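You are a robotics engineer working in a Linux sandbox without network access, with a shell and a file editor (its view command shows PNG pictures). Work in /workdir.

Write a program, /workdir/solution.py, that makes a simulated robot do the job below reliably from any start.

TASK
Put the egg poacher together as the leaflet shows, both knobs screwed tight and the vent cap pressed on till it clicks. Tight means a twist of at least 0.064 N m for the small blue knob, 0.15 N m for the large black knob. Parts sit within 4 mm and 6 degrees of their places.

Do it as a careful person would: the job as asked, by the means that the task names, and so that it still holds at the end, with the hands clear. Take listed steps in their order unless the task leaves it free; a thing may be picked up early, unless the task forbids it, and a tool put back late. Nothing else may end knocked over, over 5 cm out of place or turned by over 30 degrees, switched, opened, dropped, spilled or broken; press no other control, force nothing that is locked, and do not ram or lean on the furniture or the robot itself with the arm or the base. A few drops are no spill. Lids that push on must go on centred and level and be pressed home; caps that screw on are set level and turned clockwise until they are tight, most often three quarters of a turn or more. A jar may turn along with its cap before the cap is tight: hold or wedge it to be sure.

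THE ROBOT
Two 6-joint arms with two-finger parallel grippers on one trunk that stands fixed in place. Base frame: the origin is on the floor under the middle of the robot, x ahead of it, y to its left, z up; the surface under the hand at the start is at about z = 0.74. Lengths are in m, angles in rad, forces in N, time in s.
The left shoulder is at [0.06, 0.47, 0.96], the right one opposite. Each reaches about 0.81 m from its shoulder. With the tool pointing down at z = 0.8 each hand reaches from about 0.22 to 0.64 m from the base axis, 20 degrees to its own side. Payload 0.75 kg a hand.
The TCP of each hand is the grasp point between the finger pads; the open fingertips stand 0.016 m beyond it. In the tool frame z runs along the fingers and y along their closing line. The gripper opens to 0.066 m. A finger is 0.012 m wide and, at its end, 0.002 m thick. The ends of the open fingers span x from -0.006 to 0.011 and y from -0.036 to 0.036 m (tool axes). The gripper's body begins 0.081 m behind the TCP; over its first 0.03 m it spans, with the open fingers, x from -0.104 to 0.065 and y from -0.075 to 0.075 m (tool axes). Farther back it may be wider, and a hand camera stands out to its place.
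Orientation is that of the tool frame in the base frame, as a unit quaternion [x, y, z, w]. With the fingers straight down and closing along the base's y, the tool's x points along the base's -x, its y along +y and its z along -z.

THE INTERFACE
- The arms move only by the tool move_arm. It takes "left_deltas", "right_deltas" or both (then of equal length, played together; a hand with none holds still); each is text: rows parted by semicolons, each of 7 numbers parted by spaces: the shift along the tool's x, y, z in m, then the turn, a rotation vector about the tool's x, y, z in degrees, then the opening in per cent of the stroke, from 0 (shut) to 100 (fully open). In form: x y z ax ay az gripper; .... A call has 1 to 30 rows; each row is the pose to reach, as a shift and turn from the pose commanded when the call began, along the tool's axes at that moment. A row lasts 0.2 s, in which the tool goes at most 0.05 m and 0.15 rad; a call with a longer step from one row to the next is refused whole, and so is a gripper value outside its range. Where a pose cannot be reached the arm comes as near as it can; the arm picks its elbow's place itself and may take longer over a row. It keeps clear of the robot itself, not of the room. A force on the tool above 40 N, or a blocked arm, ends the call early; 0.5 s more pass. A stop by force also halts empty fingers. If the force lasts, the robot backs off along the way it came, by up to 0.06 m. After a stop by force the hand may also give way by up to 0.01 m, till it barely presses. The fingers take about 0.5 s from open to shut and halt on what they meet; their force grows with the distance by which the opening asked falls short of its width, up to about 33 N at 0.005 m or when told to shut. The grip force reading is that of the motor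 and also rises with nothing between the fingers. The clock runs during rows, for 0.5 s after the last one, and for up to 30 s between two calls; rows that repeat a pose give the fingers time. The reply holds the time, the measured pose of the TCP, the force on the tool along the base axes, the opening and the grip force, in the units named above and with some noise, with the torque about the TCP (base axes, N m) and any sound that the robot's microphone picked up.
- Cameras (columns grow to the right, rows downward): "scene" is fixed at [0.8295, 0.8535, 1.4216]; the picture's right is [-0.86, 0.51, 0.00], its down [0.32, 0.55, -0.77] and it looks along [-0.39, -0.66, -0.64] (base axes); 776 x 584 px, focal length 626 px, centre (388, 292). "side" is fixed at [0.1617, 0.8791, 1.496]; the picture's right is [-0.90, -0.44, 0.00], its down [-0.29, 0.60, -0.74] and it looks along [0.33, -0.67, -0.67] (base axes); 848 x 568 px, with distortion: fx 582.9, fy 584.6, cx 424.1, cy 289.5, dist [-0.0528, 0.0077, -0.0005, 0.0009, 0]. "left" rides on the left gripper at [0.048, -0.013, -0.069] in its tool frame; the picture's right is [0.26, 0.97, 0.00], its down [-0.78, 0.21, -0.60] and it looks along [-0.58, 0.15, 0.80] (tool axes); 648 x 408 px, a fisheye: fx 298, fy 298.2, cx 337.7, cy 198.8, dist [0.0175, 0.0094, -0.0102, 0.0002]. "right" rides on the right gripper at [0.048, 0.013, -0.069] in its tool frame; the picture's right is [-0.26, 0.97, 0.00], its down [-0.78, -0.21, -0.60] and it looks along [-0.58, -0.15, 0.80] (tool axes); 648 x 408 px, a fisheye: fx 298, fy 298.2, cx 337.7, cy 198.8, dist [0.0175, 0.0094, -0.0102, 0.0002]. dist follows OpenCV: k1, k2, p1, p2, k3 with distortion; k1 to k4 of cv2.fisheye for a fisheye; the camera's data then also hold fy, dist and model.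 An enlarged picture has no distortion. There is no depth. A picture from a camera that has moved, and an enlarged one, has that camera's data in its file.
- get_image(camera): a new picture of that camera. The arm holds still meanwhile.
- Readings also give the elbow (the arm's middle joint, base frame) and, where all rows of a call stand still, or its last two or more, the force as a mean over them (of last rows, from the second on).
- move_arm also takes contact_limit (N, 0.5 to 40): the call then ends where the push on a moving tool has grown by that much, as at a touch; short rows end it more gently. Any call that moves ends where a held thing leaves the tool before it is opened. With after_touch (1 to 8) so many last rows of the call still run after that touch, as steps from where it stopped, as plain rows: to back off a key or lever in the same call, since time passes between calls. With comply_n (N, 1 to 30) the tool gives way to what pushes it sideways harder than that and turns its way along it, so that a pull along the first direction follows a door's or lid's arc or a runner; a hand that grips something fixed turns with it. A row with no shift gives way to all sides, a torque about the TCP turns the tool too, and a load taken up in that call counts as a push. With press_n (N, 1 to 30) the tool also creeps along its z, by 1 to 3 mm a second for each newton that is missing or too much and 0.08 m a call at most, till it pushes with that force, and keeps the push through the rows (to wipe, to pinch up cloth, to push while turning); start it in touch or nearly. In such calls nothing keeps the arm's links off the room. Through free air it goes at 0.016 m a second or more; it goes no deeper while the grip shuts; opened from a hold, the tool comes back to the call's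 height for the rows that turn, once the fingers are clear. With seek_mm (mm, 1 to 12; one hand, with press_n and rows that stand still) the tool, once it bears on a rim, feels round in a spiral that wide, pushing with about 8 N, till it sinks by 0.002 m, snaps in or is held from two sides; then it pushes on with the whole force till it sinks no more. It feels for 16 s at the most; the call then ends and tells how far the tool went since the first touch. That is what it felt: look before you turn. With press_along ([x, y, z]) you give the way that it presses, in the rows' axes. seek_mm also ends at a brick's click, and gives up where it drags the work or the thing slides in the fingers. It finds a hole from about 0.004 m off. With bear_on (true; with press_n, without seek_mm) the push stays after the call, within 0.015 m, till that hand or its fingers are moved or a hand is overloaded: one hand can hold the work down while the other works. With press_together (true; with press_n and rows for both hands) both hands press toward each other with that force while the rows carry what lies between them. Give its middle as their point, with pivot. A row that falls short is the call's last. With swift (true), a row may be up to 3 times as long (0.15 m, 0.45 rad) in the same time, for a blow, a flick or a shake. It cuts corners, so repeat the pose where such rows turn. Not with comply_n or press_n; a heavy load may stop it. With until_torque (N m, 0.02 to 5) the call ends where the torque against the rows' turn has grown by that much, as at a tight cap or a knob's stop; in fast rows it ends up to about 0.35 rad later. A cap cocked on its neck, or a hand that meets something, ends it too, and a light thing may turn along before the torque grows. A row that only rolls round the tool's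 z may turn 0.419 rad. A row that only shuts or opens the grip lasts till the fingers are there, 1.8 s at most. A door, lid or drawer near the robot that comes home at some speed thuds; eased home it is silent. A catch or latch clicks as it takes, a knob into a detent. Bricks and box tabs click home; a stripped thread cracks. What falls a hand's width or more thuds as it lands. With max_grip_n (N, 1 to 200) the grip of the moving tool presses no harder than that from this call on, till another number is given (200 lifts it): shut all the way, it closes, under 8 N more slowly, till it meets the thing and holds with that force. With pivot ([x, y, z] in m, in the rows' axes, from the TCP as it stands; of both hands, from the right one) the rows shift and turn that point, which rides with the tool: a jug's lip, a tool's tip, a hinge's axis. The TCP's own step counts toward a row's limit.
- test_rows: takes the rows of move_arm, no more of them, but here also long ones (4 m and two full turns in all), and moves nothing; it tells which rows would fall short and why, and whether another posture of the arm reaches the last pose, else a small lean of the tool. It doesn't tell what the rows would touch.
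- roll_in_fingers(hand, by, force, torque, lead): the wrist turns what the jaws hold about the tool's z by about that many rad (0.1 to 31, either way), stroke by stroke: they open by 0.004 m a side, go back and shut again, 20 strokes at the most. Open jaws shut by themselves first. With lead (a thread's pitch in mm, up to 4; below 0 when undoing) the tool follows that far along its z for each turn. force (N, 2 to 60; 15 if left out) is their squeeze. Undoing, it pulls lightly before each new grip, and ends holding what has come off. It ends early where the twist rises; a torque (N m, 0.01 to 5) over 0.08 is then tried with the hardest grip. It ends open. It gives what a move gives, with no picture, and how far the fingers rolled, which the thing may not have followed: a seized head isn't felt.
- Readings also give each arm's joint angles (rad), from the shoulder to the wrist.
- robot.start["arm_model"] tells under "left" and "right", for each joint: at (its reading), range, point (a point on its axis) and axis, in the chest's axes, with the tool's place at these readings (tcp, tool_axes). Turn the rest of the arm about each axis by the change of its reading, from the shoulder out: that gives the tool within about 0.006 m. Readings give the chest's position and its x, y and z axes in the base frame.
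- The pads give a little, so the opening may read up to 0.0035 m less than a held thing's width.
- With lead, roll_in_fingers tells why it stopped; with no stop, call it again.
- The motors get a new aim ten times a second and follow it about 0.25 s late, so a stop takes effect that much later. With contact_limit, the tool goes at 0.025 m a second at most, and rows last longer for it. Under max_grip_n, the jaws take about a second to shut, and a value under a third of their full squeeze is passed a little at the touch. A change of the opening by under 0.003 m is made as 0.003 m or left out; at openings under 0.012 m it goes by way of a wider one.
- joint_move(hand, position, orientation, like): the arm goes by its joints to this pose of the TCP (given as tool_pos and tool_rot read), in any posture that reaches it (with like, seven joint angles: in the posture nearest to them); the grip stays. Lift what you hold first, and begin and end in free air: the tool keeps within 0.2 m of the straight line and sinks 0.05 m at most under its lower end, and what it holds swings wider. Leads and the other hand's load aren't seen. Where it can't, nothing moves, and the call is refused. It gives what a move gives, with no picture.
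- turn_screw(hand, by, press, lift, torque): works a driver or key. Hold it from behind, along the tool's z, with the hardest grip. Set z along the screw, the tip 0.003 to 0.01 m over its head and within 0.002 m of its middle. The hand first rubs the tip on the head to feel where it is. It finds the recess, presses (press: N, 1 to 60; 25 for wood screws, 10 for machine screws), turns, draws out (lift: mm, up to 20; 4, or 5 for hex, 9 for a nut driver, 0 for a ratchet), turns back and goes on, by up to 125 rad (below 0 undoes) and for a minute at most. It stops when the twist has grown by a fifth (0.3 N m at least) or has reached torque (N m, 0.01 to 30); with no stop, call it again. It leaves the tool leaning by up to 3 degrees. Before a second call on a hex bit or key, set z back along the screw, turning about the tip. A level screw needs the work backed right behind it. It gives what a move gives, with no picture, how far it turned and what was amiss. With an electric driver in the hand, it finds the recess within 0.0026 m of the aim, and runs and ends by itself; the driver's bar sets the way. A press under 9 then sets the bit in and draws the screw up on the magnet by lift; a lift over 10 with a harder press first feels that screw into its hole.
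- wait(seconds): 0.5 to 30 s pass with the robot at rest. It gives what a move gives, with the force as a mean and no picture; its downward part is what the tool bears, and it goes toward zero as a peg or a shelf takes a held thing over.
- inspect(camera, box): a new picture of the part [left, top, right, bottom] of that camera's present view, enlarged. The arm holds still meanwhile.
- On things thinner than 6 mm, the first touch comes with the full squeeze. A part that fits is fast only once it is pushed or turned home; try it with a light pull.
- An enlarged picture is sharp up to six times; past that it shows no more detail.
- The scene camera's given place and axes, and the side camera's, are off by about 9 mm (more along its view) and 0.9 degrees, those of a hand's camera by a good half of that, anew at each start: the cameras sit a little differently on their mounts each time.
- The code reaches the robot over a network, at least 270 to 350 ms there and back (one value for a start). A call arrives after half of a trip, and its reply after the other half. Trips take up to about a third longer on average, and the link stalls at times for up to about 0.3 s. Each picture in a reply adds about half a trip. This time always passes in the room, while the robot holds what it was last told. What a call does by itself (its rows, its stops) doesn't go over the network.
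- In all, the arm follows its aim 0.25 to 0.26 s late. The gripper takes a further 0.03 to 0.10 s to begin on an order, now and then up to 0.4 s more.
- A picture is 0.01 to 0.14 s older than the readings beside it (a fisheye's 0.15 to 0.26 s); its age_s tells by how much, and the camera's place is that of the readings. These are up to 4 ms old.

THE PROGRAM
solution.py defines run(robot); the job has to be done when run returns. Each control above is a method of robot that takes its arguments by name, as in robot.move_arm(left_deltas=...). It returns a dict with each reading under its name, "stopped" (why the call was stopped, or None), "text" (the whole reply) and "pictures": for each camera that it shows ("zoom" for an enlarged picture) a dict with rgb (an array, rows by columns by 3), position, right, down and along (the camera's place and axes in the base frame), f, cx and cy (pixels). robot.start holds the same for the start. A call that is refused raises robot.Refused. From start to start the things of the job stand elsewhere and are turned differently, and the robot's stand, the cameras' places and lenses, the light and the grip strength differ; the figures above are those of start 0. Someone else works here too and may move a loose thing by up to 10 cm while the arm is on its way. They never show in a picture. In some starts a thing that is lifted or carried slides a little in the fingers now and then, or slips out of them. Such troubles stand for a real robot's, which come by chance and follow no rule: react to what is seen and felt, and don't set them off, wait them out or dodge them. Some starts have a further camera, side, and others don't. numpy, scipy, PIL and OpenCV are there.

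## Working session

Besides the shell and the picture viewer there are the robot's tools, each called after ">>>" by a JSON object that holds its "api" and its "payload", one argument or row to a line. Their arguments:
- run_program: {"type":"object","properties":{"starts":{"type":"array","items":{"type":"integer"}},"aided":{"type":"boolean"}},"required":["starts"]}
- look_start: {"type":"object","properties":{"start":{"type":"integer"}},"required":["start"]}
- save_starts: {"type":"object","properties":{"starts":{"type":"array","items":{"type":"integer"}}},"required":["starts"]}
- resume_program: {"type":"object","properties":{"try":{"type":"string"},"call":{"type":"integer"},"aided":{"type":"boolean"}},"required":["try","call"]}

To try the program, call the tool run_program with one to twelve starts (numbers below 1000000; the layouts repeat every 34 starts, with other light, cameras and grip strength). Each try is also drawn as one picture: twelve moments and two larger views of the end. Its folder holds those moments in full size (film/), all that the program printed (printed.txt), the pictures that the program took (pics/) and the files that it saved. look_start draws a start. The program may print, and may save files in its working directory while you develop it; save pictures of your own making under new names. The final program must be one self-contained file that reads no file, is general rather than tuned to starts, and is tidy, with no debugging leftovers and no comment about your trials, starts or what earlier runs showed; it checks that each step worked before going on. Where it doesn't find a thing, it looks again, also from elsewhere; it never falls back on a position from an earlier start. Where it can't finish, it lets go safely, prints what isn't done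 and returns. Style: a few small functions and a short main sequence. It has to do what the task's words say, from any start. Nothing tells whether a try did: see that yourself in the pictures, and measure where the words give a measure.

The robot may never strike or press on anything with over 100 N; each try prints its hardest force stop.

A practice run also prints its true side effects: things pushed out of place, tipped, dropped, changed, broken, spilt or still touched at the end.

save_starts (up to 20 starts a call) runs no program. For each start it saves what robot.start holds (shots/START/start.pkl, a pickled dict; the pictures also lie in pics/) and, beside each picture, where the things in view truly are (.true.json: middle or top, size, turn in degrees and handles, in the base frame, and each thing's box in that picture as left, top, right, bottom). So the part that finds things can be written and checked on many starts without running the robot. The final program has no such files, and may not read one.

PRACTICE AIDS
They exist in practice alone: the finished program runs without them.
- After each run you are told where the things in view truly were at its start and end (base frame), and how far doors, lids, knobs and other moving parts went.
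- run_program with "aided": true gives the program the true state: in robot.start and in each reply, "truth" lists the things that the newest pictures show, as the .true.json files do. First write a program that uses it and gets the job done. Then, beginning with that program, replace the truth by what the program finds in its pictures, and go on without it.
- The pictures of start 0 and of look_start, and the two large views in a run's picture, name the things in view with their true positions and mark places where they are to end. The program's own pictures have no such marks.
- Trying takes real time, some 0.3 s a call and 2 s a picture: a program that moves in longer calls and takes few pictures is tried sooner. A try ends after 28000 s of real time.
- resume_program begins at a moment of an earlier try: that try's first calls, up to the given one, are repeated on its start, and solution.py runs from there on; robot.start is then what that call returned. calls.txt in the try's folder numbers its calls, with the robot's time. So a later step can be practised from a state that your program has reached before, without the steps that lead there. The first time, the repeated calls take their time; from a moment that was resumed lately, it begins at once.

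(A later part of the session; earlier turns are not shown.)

```bash
cd /workdir; cat src/d_bench.py
```

```text
# ---------------------------------------------------------------- the things on the table

SURVEY = ((0.33, 0.36, 0), (0.28, 0.10, 0), (0.44, 0.15, -20), (0.50, 0.30, -70),
          (0.54, 0.30, 20), (0.45, 0.35, 90), (0.52, 0.50, 20))
PARKING = (0.33, 0.45, 0)
TILTS = {CUP: (20, 40), COLLAR: (15,), BLUE_KNOB: (63, 90), BLACK_KNOB: (63, 90), CAP: (90,)}  # how a small part may lie (degrees)
ON_RIM = (  # how a large part may lie on the pan: its distance from the axis, its height (mm) and its tilt outward (degrees)
    (0, 52, 0), (-12, 59, 10), (-40, 55, 18), (50, 62, 0), (110, 45, 30), (145, 37, 24), (150, 54, 7), (185, 32, 19))
RELIEF = {  # x, y, radius, top (mm)
    PAN: [(102 * np.cos(yaw), 102 * np.sin(yaw), 4, 62) for yaw in YAWS], CARRIER: [(0, 0, 8, 22.5)],
    CUP: [(0, 0, 35, 29), (31.5, 0, 9, 49)], LID: [(0, 0, 60, 34), (0, 0, 7, 62), (56, 0, 10, 56.5)]}


@dataclass(eq=False)
class Thing:
    """A part as last seen. `moves` counts its moves, for it is a landmark only while it stays put."""
    part: Part
    pose: np.ndarray
    level: float = TABLE
    votes: np.ndarray = 0.0
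    moves: int = 0
    fitted: bool = False

    @property
    def xy(self):
        return self.pose[:2, 3]

    @property
    def yaw(self):
        return bearing(self.pose[:, 0])

    @property
    def place(self):
        return self.xy, self.level, self.yaw

    @property
    def top(self):
        return self.level + self.part.height * MM

    @property
    def aloft(self):
        return self.level > TABLE + 0.01

    @property
    def askew(self):
        return self.pose[2, 2] < 0.999

    @property
    def tumbled(self):
        return self.part in TIPPY and self.pose[2, 2] < 0.7

    @property
    def landmark(self):
        return self.part.name, self.moves

    @property
    def footprint(self):
        """Upright cylinders (x, y, radius, top) that enclose it."""
        handle = [[*apply(self.pose, np.array([r * MM, 0, 0]))[:2], 0.016, self.top] for r in range(115, 240, 15)]
        return np.array([[*self.xy, self.part.radius, self.top]] + handle * (self.part is PAN))

    @property
    def relief(self):
        """Cylinders for only what stands out of it, between which the fingers may reach."""
        tops = [[*apply(self.pose, np.array([x, y, 0]) * MM)[:2], r * MM, self.level + z * MM] for x, y, r, z in RELIEF.get(self.part, ())]
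        return np.vstack([*tops, self.footprint[bool(tops):]])

    def moved_to(self, xy, level, yaw):
        """Expect it at a new place, and turned about like this."""
        self.pose, self.level, self.moves = upright(xy, level, yaw), level, self.moves + 1
        firmness = 5 if self.fitted or self.part is PAN else 0.25
        self.votes = 0.02 * np.cos(YAWS - yaw) ** 15 - firmness * (abs(wrap(YAWS - yaw)) > 30 * DEG)

    def vote(self, view):
        """Let a view have its say on which way the thing is turned."""
        if self.part.period:
            nearness = min(1, 0.25 / norm(self.pose[:3, 3] - view.camera[:3, 3]))
            self.votes = self.votes + yaw_votes(view, self.part, self.pose[:3, 3]) * nearness ** 2
            if self.votes.max() > 0.06:
                self.pose = upright(self.xy, self.pose[2, 3], elected(self.votes))

    def update(self, view, fit):
        if self.askew:
            self.pose = fit.pose
            return
        self.pose = upright(fit.xy, fit.pose[2, 3], self.yaw)
        self.vote(view)
        if self.part is CARRIER and abs(wrap(fit.yaw - self.yaw, CARRIER.period)) < 3 * DEG:
            self.pose = upright(fit.xy, fit.pose[2, 3], fit.yaw)


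def gap(cylinders, others):
    """The least free distance between two sets of footprints."""
    return (norm(cylinders[:, None, :2] - others[:, :2]) - cylinders[:, 2:3] - others[:, 2]).min()


def swept(cylinders, shift):
    """The footprints that these pass through on a straight shift."""
    return np.vstack([cylinders + np.r_[share * shift, 0, 0] for share in np.linspace(0, 1, 21)])


class Bench:
    """Both arms and all the parts. `busy` is the arm over the table, `witness` the one that last saw the pan."""

    def __init__(self, robot):
        self.left, self.right = self.arms = Arm(robot, "left"), Arm(robot, "right")
        self.things, self.busy, self.witness = [], None, None
        self.places, self.room, self.reserved = np.zeros((0, 2)), np.zeros(0), np.zeros((0, 4))

    def __getitem__(self, part):
        return next(thing for thing in self.things if thing.part is part)

    @property
    def stack(self):
        return [thing for thing in self.things if thing.fitted]

    def footprints(self, spared, fine=False):
        return np.vstack([thing.relief if fine else thing.footprint for thing in self.things if thing is not spared])

    def use(self, arm):
        """Park the other arm, so that this one has the table to itself."""
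        if self.busy not in (None, arm):
            self.busy.travel(overlook(self.busy, *PARKING), opening=STROKE)
        self.busy = arm
        return arm


def overlook(arm, x, y, yaw):
    side = np.sign(arm.shoulder[1])
    return frame([x, side * y, TABLE + 0.26], rot(side * yaw * DEG * UP) @ rot([0, 10 * DEG, 0]) @ DOWN)


def sweep(bench, arm, turn):
    """Pictures of this arm's half of the table."""
    views = []
    for x, y, yaw in SURVEY:
        bench.use(arm).travel(overlook(arm, x, y, yaw + turn), opening=STROKE)
        views.append(arm.look())
    return views


def calibrate_on(arm, views):
    for _ in range(2):
        arm.sightings = []
        for view in views:
            for part, fit in find_large(view).items():
                arm.note(view, fit, (part.name, 0), TABLE)
        arm.calibrate()
        for view in views:
            arm.place_view(view)


def identify(views, parts, known=()):
    """Things for these parts, at the places that most views agree on and that nothing else claims."""
    claims, things = [], []
    for part in set(parts):
        seen = [(view, fit) for view in views for fit in find(view, part)]
        for _, first in seen:
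            near = [(view, fit) for view, fit in seen if norm(fit.xy - first.xy) < 0.025]
            claims.append((sum(credit(view, part, fit) for view, fit in near), part, near))
    for _, part, near in sorted(claims, key=lambda claim: -claim[0]):
        thing = Thing(part, np.eye(4))
        for view, fit in sorted(near, key=lambda pair: pair[1].quality):
            thing.update(view, fit)
        wanted = sum(other.part is part for other in things) < parts.count(part)
        if wanted and all(gap(thing.footprint[:1], other.footprint) > -0.02 for other in (*known, *things)):
            things.append(thing)
    return things


def map_table(views, things):
    """Places on the table and how far each lies from its edge or from anything unknown."""
    grid = np.stack(np.broadcast_arrays(*np.ix_(*(np.arange(*span, 0.01) for span in AREA.T)), TABLE), -1)
    table = sum(bare_table(view, grid) for view in views) > 0
    for x, y, radius, _ in np.vstack([thing.footprint for thing in things]):
        table |= norm(grid[..., :2] - [x, y]) < radius + 0.02
    table = cv2.morphologyEx(np.pad(table.astype(np.uint8), 3), cv2.MORPH_CLOSE, np.ones((3, 3)))
    room = cv2.distanceTransform(table, cv2.DIST_L2, 5)[3:-3, 3:-3] * 0.01
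    return grid[..., :2].reshape(-1, 2), room.ravel()


def survey(bench):
    """Calibrate both arms and find every part, looking from new stations until none is missing."""
    parts = [part for part in LARGE + SMALL for _ in range(part.count)]
    views = {arm: [] for arm in bench.arms}
    for turn in (0, 30, -30):
        for arm in bench.arms:
            views[arm] += sweep(bench, arm, turn)
            calibrate_on(arm, views[arm])
        bench.things = identify(sum(views.values(), []), parts)
        if len(bench.things) == len(parts):
            bench.places, bench.room = map_table(sum(views.values(), []), bench.things)
            return
    raise Failure("not all the parts are in sight")


def vicinity(thing, slack):
    return thing.xy + np.array([[-slack], [slack]])


def unclaimed(bench, thing, point, within=0.015):
    """Whether no other thing that looks like this one is known to stand at this point, given with or without height."""
    part = thing.part
    return all(norm(point - other.pose[:len(point), 3]) > within for other in bench.things if norm(other.xy - thing.xy) > 0.02
               and (other.part.colour is part.colour or {part, other.part} <= set(LARGE)))


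def sight(bench, arm, thing, view, slack, least=0.15):
    """Update a thing from a view in which it stands within `slack` of where it was; False if too little shows."""
    part, far = thing.part, slack > 0.01
    guess = thing.pose if thing.askew else upright(thing.xy, thing.level, thing.yaw)
    fit = fit_part(view, part, guess, min(slack, 6 * MM), not thing.askew)
    fits = [fit] if fit.match > (0.45 if far or fit.shown < 0.15 else 0.2) and fit.shown > (0.45 if far else least) else []
    if far:
        found = find(view, part, vicinity(thing, slack), thing.level, bare=not (thing.fitted or thing.aloft))
        fits += [fit for fit in found if unclaimed(bench, thing, fit.xy, max(part.radius, 0.025))]
    if not fits:
        return False
    fit = max(fits, key=lambda fit: fit.match - norm(fit.xy - thing.xy))
    if norm(fit.xy - thing.xy) > 0.02:
        thing.moved_to(fit.xy, thing.level, thing.yaw)
    if part in LARGE and fit.match > 0.4 and not (thing.askew or (part is LID and thing.aloft)):
        seen = inverse(view.camera) @ fit.pose
        arm.note(view, fit, thing.landmark, thing.level)
        arm.calibrate()
        arm.place_view(view)
        fit.pose = view.camera @ seen
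    thing.update(view, fit)
    return True


def must_see(bench, arm, thing, view, slack):
    yaw = thing.yaw
    seen = sight(bench, arm, thing, view, slack)
    thing.fitted &= seen
    if not seen or (thing.part in (PAN, CUP) and abs(wrap(thing.yaw - yaw)) > 25 * DEG):
        raise Failure(f"the {thing.part.name} is not as it was")


def shift_stack(bench, shift, spared=None):
    for thing in bench.stack:
        if thing is not spared:
            thing.pose = frame(thing.pose[:3, 3] + np.r_[shift, 0], thing.pose[:3, :3])


def sight_stack(bench, arm, view, slack):
    """Update all that is fitted from the rim of the pan or the lid, then from the collar; False if neither shows."""
    rim, collar = bench[LID if bench[LID].fitted else PAN], bench[COLLAR]
    for thing in bench.stack:
        if thing.part in SMALL and thing.top > rim.top:
            view.hide_part(thing.part, thing.pose)
    seen = False
    for mark, within, least in [(rim, slack, 0.05)] + [(collar, 2 * MM, 0.35)] * collar.fitted:
        before = mark.xy
        if sight(bench, arm, mark, view, within, least):
            shift_stack(bench, mark.xy - before, spared=mark)
            bench.witness, seen = arm, True
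    return seen


def inspect_stack(bench, arm, turn=0):
    """Find the pan anew from above, looking along its handle or swung round by `turn` degrees."""
    pan = bench[PAN]
    yaw = pan.yaw + turn * DEG
    point = np.r_[pan.xy, TABLE + 0.23] - 0.05 * heading(yaw)
    bench.use(arm).travel(arm.raised(arm.reaching(point, yaw), 0), TABLE + 0.21, STROKE)
    view = arm.look()
    if not (sight_stack(bench, arm, view, 6 * MM) or sight_stack(bench, arm, view, 0.13)):
        raise Failure("the pan is not where it was")
    if bench[LID].fitted:
        pan.pose = upright(bench[LID].xy, bench[LID].pose[2, 3] - bench[LID].level + TABLE, pan.yaw)
        pan.vote(view)
    return view


def look_at(bench, arm, thing, turn):
    """A view of a thing from above, with the camera swung round it by `turn` degrees."""
    yaw, others = arm.outward(thing.xy) + turn * DEG, bench.footprints(thing)
    highest = others[norm(others[:, :2] - thing.xy) < others[:, 2] + 0.08, 3].max(initial=TABLE)
    height, aside = (TABLE + 0.25 - thing.level, 0.05) if thing.part in LARGE else (0.13, 0.02)
    height = max(height, highest + 0.08 - thing.level)
    for lean in np.array([0, 10, 20, 30]) * DEG:
        pose = backed(arm.leaning(np.r_[thing.xy, thing.level] - aside * heading(yaw), yaw, lean), height / np.cos(lean))
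        if arm.solve(pose) is not None:
            break
    bench.use(arm).travel(arm.raised(pose, 0), max(pose[2, 3], TABLE + 0.17), STROKE)
    return arm.look()


def postures(bench, thing, views):
    """Poses in which a small thing might rest, on the table or on others, where two views agree on something like it."""
    part = thing.part
    around = YAWS[::5 if part in TIPPY else 15]
    attitudes = [(0, 0)] + [(0, np.pi)] * (part in TIPPY) + [(yaw, tilt * DEG) for tilt in TILTS[part] for yaw in around]
    for level in TABLE + np.array([0, 15, 40, 65, 90, 115]) * MM:
        doubt = np.diag([0, 0, 0.01, 0.15, 0.15, 0]) ** 2 * (level > TABLE)
        found = np.vstack([candidates(view, part, vicinity(thing, 0.13), level) for view in views])
        for index, xy in enumerate(found):
            near = norm(found - xy) < 0.012
            if near.sum() > 1 and near.argmax() == index and unclaimed(bench, thing, np.r_[xy, level]):
                for attitude in attitudes[:None if part in TIPPY or level > TABLE else 1]:
                    yield resting(part, found[near].mean(0), *attitude, level), doubt


def leanings(bench, thing):
    """Poses near where it was in which a large thing might lie on the pan's rim."""
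    for distance, height, tilt in ON_RIM:
        for yaw in np.linspace(0, 2 * np.pi, int(abs(distance) / 7 + tilt / 2 + 1), endpoint=False):
            pose = frame(np.r_[bench[PAN].xy, TABLE + height * MM] + distance * MM * heading(yaw), tilted(yaw, tilt * DEG))
            if norm(pose[:2, 3] - thing.xy) < 0.15:
                yield pose, np.diag([0.01, 0.01, 0.005, 0.06, 0.06, 0]) ** 2


def locate(bench, thing, views, least):
    """Find how a thing rests near where it was; False if nothing there matches it by the least merit."""
    part, best, found = thing.part, least, None
    for guess, doubt in leanings(bench, thing) if part in LARGE else postures(bench, thing, views):
        pose, merit = fit_views(views, part, guess, doubt)
        merit *= 0.85 if doubt.any() else 1
        if merit > best and (pose[2, 3] < TABLE + 0.068 if part in LARGE else unclaimed(bench, thing, pose[:3, 3])):
            best, found = merit, pose
    if found is None:
        return False
    tilt = np.arccos(np.clip(found[2, 2], -1, 1))
    level = found[2, 3] + part.lowest(tilt)
    thing.moved_to(found[:2, 3], level if level > TABLE + 0.01 else TABLE, thing.yaw)
    thing.votes = 0.0
    if tilt > max(3 * MM / part.radius, 3 * DEG):
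        thing.pose = frame(found[:3, 3], tilted(bearing(found[:, 2]), tilt))
        if part is CUP:
            thing.pose = thing.pose @ upright((0, 0), 0, elected(sum(tab_votes(view.within(thing.pose), 0) for view in views)))
    return True


def lies_flat(bench, thing):
    """Whether a thing can only stand on the table, as the pan does and any large part that is clear of it."""
    return thing.part is PAN or (thing.part in LARGE and norm(thing.xy - bench[PAN].xy) > 0.2)


def examine(bench, thing, place, least):
    """Look for a loose thing from three sides near a place; False if it isn't there."""
    thing.moved_to(*place)
    arm = min(bench.arms, key=lambda arm: norm(thing.xy - arm.shoulder[:2]))
    views, seen = [], False
    for turn in (0, 70, -70):
        views.append(look_at(bench, arm, thing, turn))
        if thing.part in SMALL or lies_flat(bench, thing):
            seen |= sight(bench, arm, thing, views[-1], 0.13)
    if lies_flat(bench, thing):
        return seen
    likely = locate(bench, thing, views, least) or (thing.part is CARRIER and thing.aloft)
    return likely and sum(sight(bench, arm, thing, view, 3 * MM) for view in views) > 0


def search(bench, thing):
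    """Find a loose thing anew: near where it was, else all over the table, else on the pan."""
    last = thing.place
    if examine(bench, thing, last, 0.48):
        return
    views = [view for arm in bench.arms for view in sweep(bench, arm, 15)]
    found = identify(views, [thing.part] * 2, [other for other in bench.things if other is not thing])
    trials = [(guess.place, 0.42) for guess in found] + [(last, 0.36)]
    if thing.part is not PAN:
        trials.append(((bench[PAN].xy, TABLE, 0), 0.25 if thing.part is CUP else 0.36))
    if not any(examine(bench, thing, *trial) for trial in trials):
        thing.moved_to(*last)
        raise Failure(f"the {thing.part.name} is nowhere in sight")
```

```bash
cd /workdir; cat src/e_handling.py
```

```text
# ---------------------------------------------------------------- handling

GRIPS = {  # part: height of the grip, width between the pads (mm), pads' offset from the roll axis
    CARRIER: (9, 16, 3), LID: (52.5, 14, 3), CUP: (42, 4, 3), COLLAR: (6, 50, 3),
    BLUE_KNOB: (12, 24, 0), BLACK_KNOB: (19, 36, 0), CAP: (9, 18, 2)}
PAD = 10.8 * MM
SHIFTS = (  # how a load may shift in the hand: along and about the tool's axes, downward, and the match it must gain
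    ((1, 0.4, 1), (0.01, 0.01, 0.01), 0, 0), ((1, 0.4, 1), (0.01, 0.01, 0.01), 5, 0.03),
    ((2.5, 0.8, 2.5), (0.03, 0.12, 0.05), 0, 0.06), ((6, 2, 6), (0.07, 0.3, 0.12), 0, 0.15))
BODY = np.array([[x, y, -81] for x in (-30, 30) for y in (-75, -40, 40, 75)]
                + [[x, y, z] for x, z in ((-104, -81), (-65, -81), (65, -62), (40, -62)) for y in (-30, 0, 30)]) * MM


def gape(part):
    return min(STROKE, (GRIPS[part][1] + 20) * MM)


def pinches(thing, outward, by_rim):
    """Points at which the pads can meet on a thing, each with the direction of the squeeze.

    A cup's rim is taken beside the tab: on its near side, or on its high side if the cup is askew.
    """
    height, start = GRIPS[thing.part][0] * UP, bearing(-thing.pose[2]) if thing.askew else outward - thing.yaw
    if by_rim:
        sides = heading(start + np.arange(120, 241, 15) * DEG)
        local = [(30.5 * side + 23 * UP, side * np.cos(15 * DEG) - UP * np.sin(15 * DEG)) for side in sides if side[0] < 0.6]
    elif thing.part is CUP:
        local = [(31.5 * heading(0) + height, heading(0))]
    else:
        local = [(height, side) for side in heading(start + np.arange(0, 180, 15) * DEG)]
    return [(apply(thing.pose, point * MM), thing.pose[:3, :3] @ squeeze) for point, squeeze in local]


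def grips(arm, thing, lean, by_rim):
    """Tool poses whose fingers lean outward by this angle, each with the pose that the squeeze gives the thing.

    Only a cup may be tipped by the squeeze, and only away from the table.
    """
    for point, squeeze in pinches(thing, arm.outward(thing.xy), by_rim):
        for side in (-1, 1):
            tool = arm.leaning(point + 4 * MM * np.sin(lean) * UP, bearing(squeeze) - side * np.pi / 2, lean)
            tip = np.cross(squeeze, side * tool[:3, 1])
            squeezed = frame(point, rot(tip)) @ frame(-point) @ thing.pose
            if norm(tip) < 3 * DEG or (thing.part is CUP and squeezed[2, 3] > thing.pose[2, 3] - 2 * MM):
                yield tool @ frame([-GRIPS[thing.part][2] * MM, 0, -PAD]), squeezed


def hand_points(tool, opening):
    fingers = [finger_corners(opening, side, length) for side in (-1, 1) for length in np.arange(0, 0.08, 0.015)]
    return apply(tool, np.vstack(fingers + [BODY]))


def off_platform(points):
    return (points[:, ::2] - PLATFORM).max(1).min()


def clearance(bench, tool, thing):
    """How far the open hand stays from the furniture and from the things other than this one."""
    points = hand_points(tool, gape(thing.part))
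    x, y, radius, top = bench.footprints(thing, fine=thing.aloft).T
    beside = norm(points[:, None, :2] - np.c_[x, y]) - radius
    body = points[-len(BODY):]
    leaflet = 0.72 + 0.3 * (body[:, 2] - TABLE) - body[:, 0] + np.maximum(0, abs(body[:, 1] - 0.2) - 0.33)
    return min(np.maximum(beside, points[:, 2:] - top).min(), body[:, 2].min() - TABLE, leaflet.min(), off_platform(points))


def reaches(arm, tool):
    """Joint angles at a tool pose if the arm has room to come and go there, also by its own reckoning; else None."""
    joints = arm.solve_all([tool, backed(tool, 0.03), lifted(tool, 0.01)])
    if joints is None or joints[:, 4].min() < 0.17 or abs(joints[:, 3]).max() > 1:
        return None
    return joints[0] if off_platform(hand_points(arm.chain(joints[0])[0], STROKE)) > 9 * MM else None


def best_grip(bench, arms, thing, most_lean, margin, suits=None, by_rim=False):
    """The most upright grip, clear by this margin, that reaches a thing and suits its seat; or None.

    A grip is an arm, its tool's pose in the thing's frame and the held thing's pose in the tool's.
    """
    for lean in np.arange(0, most_lean + 1, 4) * DEG:
        for arm in arms:
            options = []
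            for tool, squeezed in grips(arm, thing, lean, by_rim):
                q = reaches(arm, tool)
                free = -1 if q is None else clearance(bench, tool, thing)
                if free > margin and (thing.part in SMALL or q[2] > 0.55):
                    held = inverse(tool) @ squeezed
                    merit = min(free, 0.02) / 0.01 - abs(q[5]) - abs(q[3]) + min(q[2], 0.7) - 20 * thing.askew * held[2, 2]
                    options.append((merit, inverse(thing.pose) @ tool, held))
            for _, grip, held in sorted(options, key=lambda option: -option[0]):
                if suits is None or suits(arm, held):
                    return arm, grip, held
    return None


def workable(bench, arm, tool, thing, margin=6 * MM):
    return clearance(bench, tool, thing) > margin + 5 * MM and reaches(arm, tool) is not None


def slanted(part, pose, lean=38 * DEG, roll=0.0):
    """The tool pose across a tumbled part, with the hand leaning toward the part's top."""
    axes = rot(pose[:3, 1] * lean) @ rot((bearing(pose[:, 1]) - np.pi / 2 + roll) * UP) @ DOWN
    point = apply(pose, GRIPS[part][0] * MM * UP) + 4 * MM * np.sin(lean) * UP
    return frame(point, axes) @ frame([-3.5 * MM, 0, -PAD])


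def righting_grip(bench, arms, thing, margin):
    """A leaning grip that can give a tumbled thing a quarter turn, else any that can move it; or None."""
    for attitude in [()] + [(lean * DEG, roll) for lean in (0, 15, -15, 30, -30) for roll in (0, np.pi)]:
        for arm in arms:
            for spin in YAWS[::10] if thing.pose[2, 2] < -0.7 else [0]:
                pose = thing.pose @ upright((0, 0), 0, spin)
                tool = slanted(thing.part, pose, *attitude)
                if workable(bench, arm, tool, thing, margin):
                    return arm, inverse(thing.pose) @ tool, inverse(tool) @ pose
    return None


def pick(bench, thing, choose):
    """Steer the fingers round a thing and lift it a little. choose(arms) gives an arm and a grip."""
    part, choice = thing.part, choose(bench.arms)
    if choice is None:
        raise Failure(f"no grip reaches the {part.name}")
    arm, grip, _ = choice
    for back in (0.1, 0.075, 0.05):
        above = arm.raised(backed(thing.pose @ grip, back), thing.level + (0.17 if part in LARGE else 0.13))
        if arm.solve(above) is not None:
            break
    bench.use(arm).travel(above, opening=STROKE)
    must_see(bench, arm, thing, arm.look(), 6 * MM if thing.aloft or thing.askew else 0.03)
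    _, grip, held = choose([arm]) or choice
    if arm.solve(thing.pose @ grip, spare=0.1) is None:
        raise Failure(f"the {part.name} is out of reach now")
    arm.travel(arm.raised(backed(thing.pose @ grip, 0.045), 0), above[2, 3])
    must_see(bench, arm, thing, arm.look(), 5 * MM)
    arm.settle(arm.raised(backed(thing.pose @ grip, 0.045), 0), 3 * MM)
    arm.move(backed(thing.pose @ grip, 0.025), opening=gape(part))
    sight(bench, arm, thing, arm.look(), 2 * MM, 0.25)
    arm.trim(backed(thing.pose @ grip, 0.01))
    arm.settle(thing.pose @ grip)
    arm.load, arm.held = thing, inverse(arm.tool) @ thing.pose @ grip @ held
    arm.held[1, 3] = held[1, 3]
    close_on(arm, thing)
    clear = arm.raised(lifted(arm.tool, 0.02), 0)
    for _ in range(3):
        if arm.tool[2, 3] < clear[2, 3] - 8 * MM:
            arm.move(clear)
    measure_load(arm, arm.look())
    return arm


def holds(arm, part):
    return bool(arm.read("opening") > (GRIPS[part][1] * 0.8 - 2) * MM)


def check_grip(arm, part):
    if not holds(arm, part):
        raise Failure(f"the {part.name} is not in the hand")


def close_on(arm, thing):
    arm.grip(0)
    thing.fitted &= holds(arm, thing.part)
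    check_grip(arm, thing.part)


def measure_load(arm, view):
    """Measure anew how the load lies in the hand, allowing for a slide, and blank it out of the view."""
    part, guess = arm.load.part, arm.tool @ arm.held
    check_grip(arm, part)
    to_part = shift_matrix(guess[:3, 3] - apply(arm.tool, PAD * UP)) @ np.kron(np.eye(2), arm.tool[:3, :3])
    best = 0.3
    for along, about, down, cost in SHIFTS * (part is not LID):
        spread = to_part @ np.diag([*np.multiply(along, MM), *about]) ** 2 @ to_part.T + np.diag(np.eye(6)[2] * down * MM) ** 2
        fit = fit_edges(view, lambda pose: outline(part, view, pose, details=not arm.load.askew),
                        guess, spread, 4 + 6 * max(*along, down), part.rough * MM)
        if fit.match - cost > best:
            best, arm.held = fit.match - cost, inverse(arm.tool) @ fit.pose
    view.hide_part(part, arm.tool @ arm.held)
    return view


def holding_at(arm, pose):
    """The tool pose that puts the load at this pose."""
    return pose @ inverse(arm.held)


def carry(bench, arm, pose):
    """Take the load to a pose, just high enough to clear what lies on the way."""
    now, part = arm.tool @ arm.held, arm.load.part
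    width = max(part.radius, 0.04 + 0.16 * norm(arm.tool[:2, 2]))
    way = swept(np.array([[*now[:2, 3], width, 0]]), (pose - now)[:2, 3])
    tops = [cylinder[3] for cylinder in bench.footprints(arm.load) if gap(way, cylinder[None]) < 0.02]
    arm.travel(arm.raised(holding_at(arm, pose), 0), max(tops + [PLATFORM[1] if by_platform(now[:, 3]) else TABLE]) + 0.035 + arm.tool[2, 3] - now[2, 3])


def off(arm, pose):
    """How far the load is from this pose."""
    return (arm.tool @ arm.held - pose)[:3, 3]


def descend(arm, pose):
    """Lower the load in short steps until it is at this pose or rests on something."""
    height = off(arm, pose)[2]
    while height > -2 * MM and off(arm, pose)[2] < height + 5.5 * MM:
        height = max(height - 4 * MM, -2.5 * MM)
        arm.trim(holding_at(arm, lifted(pose, height)), learn=0)


def release(arm):
    """Take the strain out of the arm, so that it doesn't spring, and open: a little from a cup, wide from the rest."""
    width = arm.read("opening")
    arm.bear(2)
    arm.grip(min(STROKE, width + (11 if width < 8 * MM else 26) * MM))


def withdraw(arm):
    arm.move(arm.raised(backed(arm.tool, 0.025), 0), arm.raised(backed(arm.tool, 0.05), 0))


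def let_go(arm, level):
    """Leave the load where it rests."""
    pose = arm.tool @ arm.held
    arm.load.moved_to(pose[:2, 3], level, bearing(pose[:, 0]))
    release(arm)
    arm.load = None
    withdraw(arm)


def free_places(bench, arm, least_reach):
    """Clear places on the table for the load: near ones first, and those where it can be taken again upright."""
    thing, places = arm.load, bench.places
    others = np.vstack([bench.footprints(thing), bench.reserved])
    free = np.minimum(bench.room, (norm(places[:, None] - others[:, :2]) - others[:, 2]).min(1)) - thing.part.radius
    reach = norm(places - arm.shoulder[:2]) + 0.03 * (thing.part is CUP)
    cost = norm(places - thing.xy) + 4 * np.maximum(0, 0.04 - free) + 6 * np.maximum(0, reach - 0.55)
    usable = (free > 0.012) & (reach > least_reach) & (reach < 0.74) & ~by_platform(places.T)
    return places[usable][np.argsort(cost[usable])]


def standing_poses(bench, arm):
    """Poses on the table for a load that stood upright."""
    thing, fingers = arm.load, holding_at(arm, upright((0, 0), 0))[:3, 2]
    for xy in free_places(bench, arm, max(0.3, 0.17 + 0.62 * np.arccos(min(1, -fingers[2]))))[:300]:
        for outward in (bearing(thing.xy - arm.shoulder[:2]) - thing.yaw, bearing(fingers)):
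            yield upright(xy, TABLE, bearing(xy - arm.shoulder[:2]) - outward)


def righted_poses(bench, arm):
    """Poses on the table for a tumbled load: upright or nearly so, else such that the next grip can turn it."""
    thing, places = arm.load, free_places(bench, arm, 0.33)[:900:15]
    for tilt in np.array([6, 12, 90, 96, 102, 180]) * DEG:
        for xy in places:
            for pose in (resting(thing.part, xy, yaw, tilt) for yaw in YAWS[::8]):
                if tilt < 1 or workable(bench, arm, slanted(thing.part, pose), thing):
                    yield pose


def put_down(bench, arm):
    """Set the load down at the best free place, or else where it came from."""
    thing = arm.load
    poses = (righted_poses if thing.tumbled else standing_poses)(bench, arm)
    pose = next((pose for pose in poses if workable(bench, arm, holding_at(arm, pose), thing)), None)
    pose, level = (thing.pose, thing.level) if pose is None else (pose, TABLE)
    carry(bench, arm, lifted(pose, 0.025))
    measure_load(arm, arm.look())
    arm.settle(arm.raised(holding_at(arm, lifted(pose, 0.008)), 0), 3 * MM)
    descend(arm, frame(pose[:3, 3] + off(arm, pose) * [1, 1, 0], pose[:3, :3]))
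    let_go(arm, level)


def any_grip(bench, arms, thing):
    """A grip that can move a thing: with a leaning hand if it lies far off, with little room if it lies hemmed in."""
    for margin in np.array([6, 1, -4, -12]) * MM:
        if thing.tumbled:
            choice = righting_grip(bench, arms, thing, margin)
        else:
            choice = (best_grip(bench, arms, thing, 32, margin)
                      or (thing.part is CUP and best_grip(bench, arms, thing, 56, margin, by_rim=True))
                      or best_grip(bench, arms, thing, 56, margin))
        if choice:
            return choice
    return None


def set_aside(bench, thing):
    """Move a thing to a free place on the table within upright reach."""
    put_down(bench, pick(bench, thing, lambda arms: any_grip(bench, arms, thing)))
```

```bash
cd /workdir; cat src/f_task.py src/g_run.py
```

```text
# ---------------------------------------------------------------- the pan

WORK = np.array([0.32, 0.03])


def hook(arm, centre, pull):
    """The tool pose with open fingers against the inside of the pan's wall, on the side of the pull."""
    tip = np.r_[centre + 80 * MM * pull, TABLE + 0.036]
    pose = arm.reaching(tip + 0.016 * UP, bearing(-pull))
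    return frame(tip - 0.016 * pose[:3, 2], pose[:3, :3])


def in_the_way(bench, pan):
    """The things that the pan would run into on its way to the work place."""
    bench.reserved = swept(pan.footprint, WORK - pan.xy)
    blocking = []
    for thing in bench.things:
        own = pan.footprint[:1 if thing.part is LID else None]
        closest = gap(thing.footprint, swept(own, WORK - pan.xy))
        if thing is not pan and closest < min(0.012, gap(thing.footprint, own) - 0.003):
            blocking.append(thing)
    return sorted(blocking, key=lambda thing: thing.part.radius)


def drag_pan(bench, pan):
    """Hook the fingers into the pan and draw it to the work place."""
    pull = (WORK - pan.xy) / norm(WORK - pan.xy)
    arm = min(bench.arms, key=lambda arm: max(norm(xy + 0.08 * pull - arm.shoulder[:2]) for xy in (pan.xy, WORK)))
    bench.use(arm).travel(arm.raised(hook(arm, pan.xy, pull), TABLE + 0.19), opening=STROKE)
    must_see(bench, arm, pan, arm.look(), 0.03)
    pull = (WORK - pan.xy) / norm(WORK - pan.xy)
    start = hook(arm, pan.xy - 0.012 * pull, pull)
    arm.move(arm.raised(lifted(start, 0.045), 0), start, opening=0.03)
    arm.move(hook(arm, WORK - min(0.01, norm(WORK - pan.xy)) * pull, pull), speed=0.3)
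    arm.trim(hook(arm, WORK, pull), learn=0)
    end = hook(arm, WORK - 0.012 * pull, pull)
    arm.move(end, arm.raised(end, TABLE + 0.08))
    arm.move(arm.raised(end, TABLE + 0.19), opening=STROKE)
    pan.moved_to(WORK, TABLE, pan.yaw)
    must_see(bench, arm, pan, arm.look(), 0.06)


def bring_pan(bench, pan):
    """Clear the way and bring the pan to where both hands can work upright."""
    for _ in range(4):
        if norm(WORK - pan.xy) < 8 * MM:
            pan.fitted = True
            return
        for thing in in_the_way(bench, pan):
            persist(bench, thing, set_aside)
        drag_pan(bench, pan)
    raise Failure("the pan doesn't come to the work place")


# ---------------------------------------------------------------- assembly

SEATS = {  # part: what it sits on, its foot's distance from that one's axis and its height on it, its way in (mm)
    CARRIER: (PAN, 0, 46, 16), BLUE_KNOB: (CARRIER, 0, 14.5, 8), CUP: (CARRIER, 56, -23.5, 26),
    LID: (PAN, 0, 56, 6), COLLAR: (LID, 0, 46, 16), BLACK_KNOB: (LID, 0, 54, 8), CAP: (VENT, 0, 48.5, 8)}
TWISTS = {BLUE_KNOB: 0.064, BLACK_KNOB: 0.15}
MOST_LEAN = {CUP: 32, BLUE_KNOB: 0, BLACK_KNOB: 0}
TRIES = 8


def seats(bench, part):
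    """The poses that the part may end in."""
    base, radius, height, _ = SEATS[part]
    if part is CUP:
        poses = [upright(heading(turn) * radius * MM, height * MM, turn) for turn in np.arange(45, 360, 90) * DEG]
    else:
        poses = [upright((0, 0), height * MM, turn) for turn in np.arange(0, 6.28, part.period or 10 * DEG)]
    taken = [thing.xy for thing in bench.stack if thing.part is part]
    return [pose for pose in bench[base].pose @ np.array(poses) if all(norm(xy - pose[:2, 3]) > 0.03 for xy in taken)]


def seat_level(bench, part):
    base, _, height, _ = SEATS[part]
    return bench[base].level + height * MM


def over_seat(bench, part, xy):
    ready = any(thing.part is SEATS[part][0] for thing in bench.stack)
    return ready and any(norm(seat[:2, 3] - xy) < 0.025 for seat in seats(bench, part))


def tipped(arm, pose, lean):
    """A pose leaning a little toward the shoulder, which lengthens the arm's reach."""
    return nudged(pose, np.r_[0, 0, 0, np.cross(heading(bearing(pose[:3, 3] - arm.shoulder)), UP) * lean])


def awkwardness(bench, arm, part, seat, tool, roll):
    """Cups fill the left side first, the cap keeps the lid's middle in view and knobs need room to turn."""
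    if part is CUP:
        over = arm.load is not None and norm(off(arm, seat)[:2]) < 0.035
        return -norm(seat[:2, 3] - bench.right.shoulder[:2]) - over
    if part is CAP:
        return -tool[:3, 0] @ bench[VENT].pose[:3, 0]
    return abs(roll + ROLL) if part in TWISTS else abs(roll)


def best_seat(bench, arm, part, held):
    """The seat that suits a part held like this best; None if none is in reach."""
    options = []
    for seat in seats(bench, part):
        for lean in np.array([0, 3, 6] if part is CUP else [0]) * DEG:
            pose = tipped(arm, seat, lean)
            tool = pose @ inverse(held)
            joints = arm.solve_all([tool, lifted(tool, (SEATS[part][3] + 5) * MM)])
            if joints is not None and tool[2, 2] < -np.cos(24 * DEG):
                options.append((awkwardness(bench, arm, part, seat, tool, joints[0] @ arm.clockwise), len(options), pose))
                break
    return min(options)[2] if options else None


def fetch(bench, thing):
    """Take a thing in a grip that also reaches its seat; first bring it nearer if there is no such grip."""
    def choose(arms):
        return best_grip(bench, arms, thing, MOST_LEAN.get(thing.part, 20), -0.02 if thing.aloft else 6 * MM,
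                         lambda arm, held: best_seat(bench, arm, thing.part, held) is not None)

    for _ in range(4):
        choice = choose(bench.arms)
        if choice:
            break
        set_aside(bench, thing)
    if choice and thing.part in LARGE:
        for turn in (90, 0):
            inspect_stack(bench, choice[0], turn)
    elif choice and choice[0] is not bench.witness:
        inspect_stack(bench, choice[0])
    return pick(bench, thing, choose)


def sight_base(bench, arm, part, view):
    """Update what a part sits on, and with it all that is fitted; False if the view doesn't tell where that is."""
    base = bench[SEATS[part][0]]
    seen = sight_stack(bench, arm, view, 3 * MM)
    if base.part is CARRIER:
        base.vote(view)
        return sight(bench, arm, base, view, 2 * MM) or seen
    return sight(bench, arm, base, view, 3 * MM, 0.35) if base.part is VENT else seen


def seat_of_load(bench, arm, within=1.0):
    seat = best_seat(bench, arm, arm.load.part, arm.held)
    if seat is None or norm(off(arm, seat)[:2]) > within:
        raise Failure(f"the seat of the {arm.load.part.name} is out of reach")
    return seat


def offer(bench, arm):
    """Hold the load just above the way in to its seat, steered by the camera; returns the seat's pose."""
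    part = arm.load.part
    base, way_in = bench[SEATS[part][0]], SEATS[part][3] * MM
    seen = part in LARGE
    if seen:
        shift_stack(bench, arm.landmarks.get(base.landmark, base.xy) - base.xy)
    carry(bench, arm, lifted(seat_of_load(bench, arm), way_in + 0.025))
    for height in (0.009, 0.004):
        view = measure_load(arm, arm.look())
        seen |= part in SMALL and sight_base(bench, arm, part, view)
        seat = seat_of_load(bench, arm, 0.05)
        arm.settle(holding_at(arm, lifted(seat, way_in + height)), 0.7 * MM)
    if not seen:
        raise Failure(f"the {base.part.name} doesn't show")
    return seat


def sink(arm, newtons):
    """Bear down until the hand sinks no more."""
    for _ in range(5):
        before = arm.tool[2, 3]
        arm.bear(newtons)
        if arm.tool[2, 3] > before - 1.5 * MM:
            return


def feel_in(arm, seat, width):
    """Bear lightly on the load and feel round its seat for the way in."""
    sink(arm, 4)
    arm.stir(-off(arm, seat)[:2], width)
    sink(arm, 4)


def lower(bench, arm, seat):
    """Lower the load into its seat, feeling round where it catches or might; True if it is down.

    The lid is left to sink the last bit by itself, so that the hand doesn't shake the cups through it.
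    """
    part = arm.load.part
    seat, down = lifted(seat, 5.5 * MM * (part is LID)), (2.2 if part is CAP else 3.2) * MM
    descend(arm, seat)
    for attempt, width in enumerate([3.5, 5] if part is CAP else [4, 6, 8]):
        if off(arm, seat)[2] > down or (part in (COLLAR, CAP) and not attempt):
            feel_in(arm, seat, width * MM)
    return off(arm, seat)[2] < down or "snap" in arm.heard


def on_stud(bench, arm):
    """Whether the held knob stays on its stud's axis while the waist pushes it to either side."""
    part, offsets = arm.load.part, []
    push = np.eye(6)[0] * (4 * MM / arm.reach(arm.q) + arm.play(arm.q)[0] / 2)
    for change in (push, -2 * push):
        arm.glide(change, 3)
        sight_base(bench, arm, part, measure_load(arm, arm.look()))
        offsets.append(off(arm, bench[SEATS[part][0]].pose)[:2])
    arm.glide(push, 3)
    return norm(offsets).max() < 4.5 * MM and norm(offsets[0] - offsets[1]) < 3.5 * MM


def start_thread(bench, arm, seat):
    """Set a knob on its stud and give it a first turn; True if it has caught, else it is turned back."""
    descend(arm, lifted(seat, 6 * MM))
    feel_in(arm, seat, 3.5 * MM)
    if off(arm, seat)[2] > 8.5 * MM:
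        feel_in(arm, seat, 6 * MM)
    if off(arm, seat)[2] > 10 * MM:
        return False
    arm.bear(10)
    before = arm.q @ arm.clockwise
    arm.roll(2 * ROLL, until_torque=0.1)
    arm.bear(2)
    caught = on_stud(bench, arm)
    if not caught:
        arm.roll(before - arm.q @ arm.clockwise - 0.1)
    return caught


def set_in(bench, arm):
    """Bring the load into its seat, offering it anew where it misses; returns the seat's pose."""
    part, arm.heard = arm.load.part, ""
    for _ in range(3):
        seat = offer(bench, arm)
        if (start_thread if part in TWISTS else lower)(bench, arm, seat):
            return seat
    raise Failure(f"the {part.name} doesn't go in")


def check_seated(bench, arm, thing):
    """Look from above whether a thing sits in its place."""
    part = thing.part
    arm.move(arm.raised(arm.tool, max(thing.level + 0.11, TABLE + 0.2)), opening=STROKE)
    view = arm.look()
    must_see(bench, arm, thing, view, 3 * MM)
    view.hide_part(part, thing.pose)
    sight_base(bench, arm, part, view)
    if min(norm(seat[:2, 3] - thing.xy) for seat in seats(bench, part)) > (14 if part is LID else 8) * MM:
        raise Failure(f"the {part.name} doesn't sit in its place")


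def stirred_up(bench):
    for thing in bench.stack:
        thing.moved_to(*thing.place)


def install(bench, thing):
    if not atop_stud(bench, thing):
        set_in(bench, fetch(bench, thing))
    elif not retake(bench, thing):
        set_in(bench, bench.busy)
    arm = bench.busy
    flats = bearing(arm.tool[:, 0])
    let_go(arm, seat_level(bench, thing.part))
    stirred_up(bench)
    if thing.part in TWISTS:
        thing.moved_to(bench[SEATS[thing.part][0]].xy, thing.level, flats)
    else:
        check_seated(bench, arm, thing)
    thing.fitted = True


# ---------------------------------------------------------------- the knobs and the cap

def knob_grip(arm, knob, way=1):
    """The upright tool pose on a knob's flats with the most room to turn this way; None if there is none."""
    height = knob.level + (GRIPS[knob.part][0] + 1) * MM + PAD
    tools = [upright(knob.xy, height, knob.yaw + turn) @ frame(0, DOWN) for turn in np.arange(0, 360, 90) * DEG]
    tools = [tool for tool in tools if arm.solve_all([tool]) is not None]
    return min(tools, key=lambda tool: way * arm.solve(tool) @ arm.clockwise, default=None)


def approach_knob(bench, knob, way=1):
    """Bring an open hand over a knob on its stud."""
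    arm = next((arm for arm in (bench.busy, *bench.arms) if knob_grip(arm, knob) is not None), None)
    if arm is None:
        raise Failure(f"the {knob.part.name} is out of reach")
    if arm is not bench.witness:
        inspect_stack(bench, arm)
    bench.use(arm).travel(arm.raised(lifted(knob_grip(arm, knob, way), 0.045), 0), opening=STROKE)
    base = bench[SEATS[knob.part][0]]
    if not sight_base(bench, arm, knob.part, arm.look()):
        raise Failure(f"the {base.part.name} doesn't show")
    knob.moved_to(base.xy, knob.level, knob.yaw)
    return arm


def take_knob(arm, knob, way=1):
    tool = knob_grip(arm, knob, way)
    if tool is None:
        raise Failure(f"the {knob.part.name} is out of reach")
    arm.move(tool)
    arm.settle(tool, 1.5 * MM)
    close_on(arm, knob)


def atop_stud(bench, thing):
    return (thing.part in TWISTS and over_seat(bench, thing.part, thing.xy)
            and thing.level > seat_level(bench, thing.part) - 3 * MM and not thing.askew)


def retake(bench, knob):
    """Take a knob that has fallen on its stud without lifting it, and give it a first turn; True if it has caught."""
    knob.level = seat_level(bench, knob.part)
    arm = approach_knob(bench, knob)
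    take_knob(arm, knob)
    arm.load, arm.held = knob, inverse(arm.tool) @ lifted(knob.pose, 6 * MM)
    measure_load(arm, arm.look())
    return start_thread(bench, arm, knob.pose)


def turn_knob(bench, knob, angle, newtons, **options):
    """Take a knob, turn it clockwise while bearing on it, and open again; True if nothing stopped it."""
    arm = bench.busy
    take_knob(arm, knob, np.sign(angle))
    arm.bear(newtons)
    free = arm.roll(angle, **options)
    release(arm)
    shift_stack(bench, arm.tool[:2, 3] - knob.xy)
    knob.moved_to(knob.xy, knob.level, bearing(arm.tool[:, 0]))
    return free


def tighten(bench, knob):
    """Turn a knob slowly, bearing on it so that the work doesn't turn along; True if it is tight."""
    return not turn_knob(bench, knob, 1.2, 20, until_torque=TWISTS[knob.part] + 0.17)


def screw_tight(bench, knob):
    arm = approach_knob(bench, knob)
    for _ in range(16):
        if not turn_knob(bench, knob, 2 * ROLL, 12, until_torque=0.07) and tighten(bench, knob):
            withdraw(arm)
            return
    raise Failure(f"the {knob.part.name} doesn't get tight")


def skew(bench, knob):
    """How far the part under a knob is turned from the pan's handle."""
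    base = bench[SEATS[knob.part][0]]
    stirred_up(bench)
    base.votes = 0.0
    for turn in (30, -30):
        sight_base(bench, bench.busy, knob.part, inspect_stack(bench, bench.busy, turn))
    return wrap(base.yaw - bench[PAN].yaw, base.part.period)


def fasten(bench, knob):
    """Screw a knob tight; then, with its weight taken off, turn the part under it until it lines up with the handle."""
    screw_tight(bench, knob)
    for _ in range(4):
        angle = skew(bench, knob)
        if abs(angle) < 2.5 * DEG:
            return
        arm = approach_knob(bench, knob, np.sign(angle))
        turn_knob(bench, knob, angle, -4)
        if not tighten(bench, knob):
            raise Failure(f"the {knob.part.name} has come loose")
        withdraw(arm)
    raise Failure(f"the {SEATS[knob.part][0].name} doesn't line up with the handle")


def fingertips_on(arm, cap):
    """The tool pose with the shut fingertips on the middle of the cap's top."""
    top = cap.pose[:3, 3] + CAP.height * MM * UP
    axes = arm.reaching(top + 0.016 * UP, bearing(-arm.tool[:, 0]))[:3, :3]
    return frame(top, axes) @ frame(-finger_corners(0, 1, 0)[:2].mean(0))


def press_home(bench, cap):
    """Unless the cap has snapped on already, press on its top ever harder until it does."""
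    arm = bench.busy
    if "snap" in arm.heard:
        return
    for height in (0.05, 0.02):
        arm.travel(arm.raised(lifted(fingertips_on(arm, cap), height), 0), opening=STROKE)
        must_see(bench, arm, cap, arm.look(), 3 * MM)
    arm.grip(0)
    arm.settle(lifted(fingertips_on(arm, cap), 4 * MM))
    arm.trim(fingertips_on(arm, cap), learn=0)
    for newtons in range(5, 50, 5):
        if "snap" not in arm.heard:
            sink(arm, newtons)
    arm.bear(0)
    withdraw(arm)
    if "snap" not in arm.heard:
        raise Failure("the vent cap doesn't click")


# ---------------------------------------------------------------- the job

def note_fall(bench, arm):
    """Expect a load that has left the hand right below it: in its seat if it was over that, else on the table."""
    thing, pose = arm.load, arm.tool @ arm.held
    level = seat_level(bench, thing.part) if over_seat(bench, thing.part, pose[:2, 3]) else TABLE
    thing.moved_to(pose[:2, 3], level, bearing(pose[:, 0]))


def free_hand(bench):
    """Set down what the busy hand still holds and raise the open hand."""
    arm = bench.busy
    for _ in range(2):
        if arm.load and holds(arm, arm.load.part):
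            with suppress(Failure):
                put_down(bench, arm)
    if arm.load:
        note_fall(bench, arm)
    if arm.asked == 0:
        release(arm)
    arm.load = None
    arm.move(arm.raised(arm.tool, TABLE + 0.2))


def recover(bench, thing):
    """Free the hand and find a thing anew; stand it on the table if it lies askew or astray on others."""
    was_held = bench.busy.load is thing
    free_hand(bench)
    bench.witness = None
    if thing.fitted or (was_held and atop_stud(bench, thing)):
        inspect_stack(bench, bench.busy)
        return
    for _ in range(5):
        search(bench, thing)
        if not thing.askew and (not thing.aloft or over_seat(bench, thing.part, thing.xy)):
            return
        set_aside(bench, thing)
    raise Failure(f"the {thing.part.name} doesn't stand up")


def persist(bench, thing, step):
    """Try a step on a thing several times, recovering after each failure."""
    for attempt in range(TRIES):
        try:
            if attempt:
                recover(bench, thing)
            return step(bench, thing)
        except Failure as trouble:
            print(f"Trying again, as {trouble}.")
    raise Failure(f"the {thing.part.name} could not be handled")


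def in_order(bench, parts):
    return [thing for part in parts
            for thing in sorted(bench.things, key=lambda thing: norm(thing.xy - bench.left.shoulder[:2])) if thing.part is part]


def assemble(bench, thing):
    """Set a thing in its seat, unless it is there already, and make it fast."""
    if thing.part is CAP and bench.things[-1].part is not VENT:
        lid = bench[LID]
        bench.things.append(Thing(VENT, lid.pose @ frame([56 * MM, 0, 0]), lid.level, fitted=True))
    if not thing.fitted:
        install(bench, thing)
    if thing.part in TWISTS:
        fasten(bench, thing)
    elif thing.part is CAP:
        press_home(bench, thing)




def run(robot):
    bench = Bench(robot)
    try:
        survey(bench)
        persist(bench, bench[PAN], bring_pan)
        for thing in in_order(bench, SEATS):
            persist(bench, thing, assemble)
        print("The egg poacher is put together.")
    except Failure as trouble:
        missing = [thing.part.name for thing in bench.things if not thing.fitted]
        print(f"Not done, as {trouble}. Not fitted: {', '.join(missing) or 'nothing'}.")
    try:
        free_hand(bench)
        bench.use(None)
    except Failure as trouble:
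        print(f"The hand is not clear, as {trouble}.")
```

```bash
cd /workdir; cat /tmp/t4.py; cat /tmp/l.sh; cat /tmp/sh.py; cat dev/build.sh; cat dev/mockall.sh; cat dev/lite.py; ls runs | tail -20
```

```text
import sys; sys.path.insert(0,'/tmp')
from big import *
import episodes as EP, glob, os
for run in sys.argv[1:]:
    for k,ns in list(episodes(run,(CUP,)))[:4]:
        b,t,vs=make(run,k,ns); T=truths(vs) if vs[0].truth else []
        if T and not any('cup' in x['name'] and x['tilt']>5 for x in T): continue
        t0=time.time(); ok=locate(b,t,vs,.25); mid=apply(t.pose,24.5*MM*UP)
        x=min((x for x in T if 'poaching cup' in x['name']),key=lambda x:-x['tilt'],default=None)
        print(run[5:],ns,ok,'tilt %.0f head %.0f yaw %.0f'%(np.degrees(np.arccos(t.pose[2,2])),np.degrees(bearing(t.pose[:,2])),np.degrees(t.yaw)),mid*1000,'true',x and (x['centre'],x['tilt'],x['yaw']),'%.0fs'%(time.time()-t0),flush=True)
# l.sh run from to [width] [exclude]
sed 's/  */ /g; s/\[ /[/g' /workdir/runs/$1/log.txt | awk -F'[][]' -v a=$2 -v b=$3 '$2>=a && $2<=b' | grep -v "checkpoint\|${5:-XXXX}" | cut -c1-${4:-165}
"""sh.py run n...: views with the truth drawn (green)"""
import sys; sys.path.insert(0,'/workdir/dev')
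from tv import *
run='runs/'+sys.argv[1]; ns=list(map(int,sys.argv[2:])); ims=[]
for n,a,v in views(run,only=ns):
    im=canvas(v,mask=False); cv2.putText(im,str(n),(5,20),0,.7,(0,0,255),2); ims.append(im)
grid(ims,2)
#!/bin/bash
# build.sh [tail files...] -> dev/core.py (library only) and solution.py (library + tails)
cd /workdir; cat src/[a-f]_*.py > dev/core.py
if [ $# -gt 0 ]; then cat dev/core.py "$@" > solution.py; fi
cd /workdir; export OMP_NUM_THREADS=1; a=${1:-0}
timeout 400 python3 dev/mock.py $(seq $((a+17)) $((a+33))) > /tmp/m2.txt 2>&1 &
timeout 400 python3 dev/mock.py $(seq $a $((a+16))) > /tmp/m1.txt 2>&1; wait; cat /tmp/m1.txt /tmp/m2.txt | sed 's/>l:cup(1) //g; s/ looks//' | cut -c1-${2:-300}


# ---------------------------------------------------------------- recorder
import pickle, sys, traceback
class Rec:
    def __init__(s, robot):
        s._r = robot; s.start = robot.start; s.Refused = robot.Refused; s.log = [('start', {}, s._strip(robot.start))]; s.n = 0
    def _strip(s, r):
        r = dict(r)
        if r.get('pictures'): r['pictures'] = {k: {a: b for a, b in v.items() if a != 'rgb'} for k, v in r['pictures'].items()}
        return r
    def __getattr__(s, name):
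        f = getattr(s._r, name)
        def g(**kw):
            r = f(**kw); s.n += 1
            rr = s._strip(r); rr['n'] = s.n; s.log.append((name, kw, rr))
            if name == 'get_image': cv2.imwrite(f'i{s.n:04d}.png', r['pictures'][kw['camera']]['rgb'][:, :, ::-1])
            return r
        return g
_run = run
def run(robot):
    robot = Rec(robot)
    try: _run(robot)
    finally: pickle.dump(robot.log, open('log.pkl', 'wb'))
026_start255
026_start258
026_start260
026_start264
026_start265
026_start268
026_start269
027_start306
027_start307
027_start308
027_start309
027_start310
027_start311
027_start312
027_start313
027_start314
027_start315
027_start316
027_start317
028_start1
```

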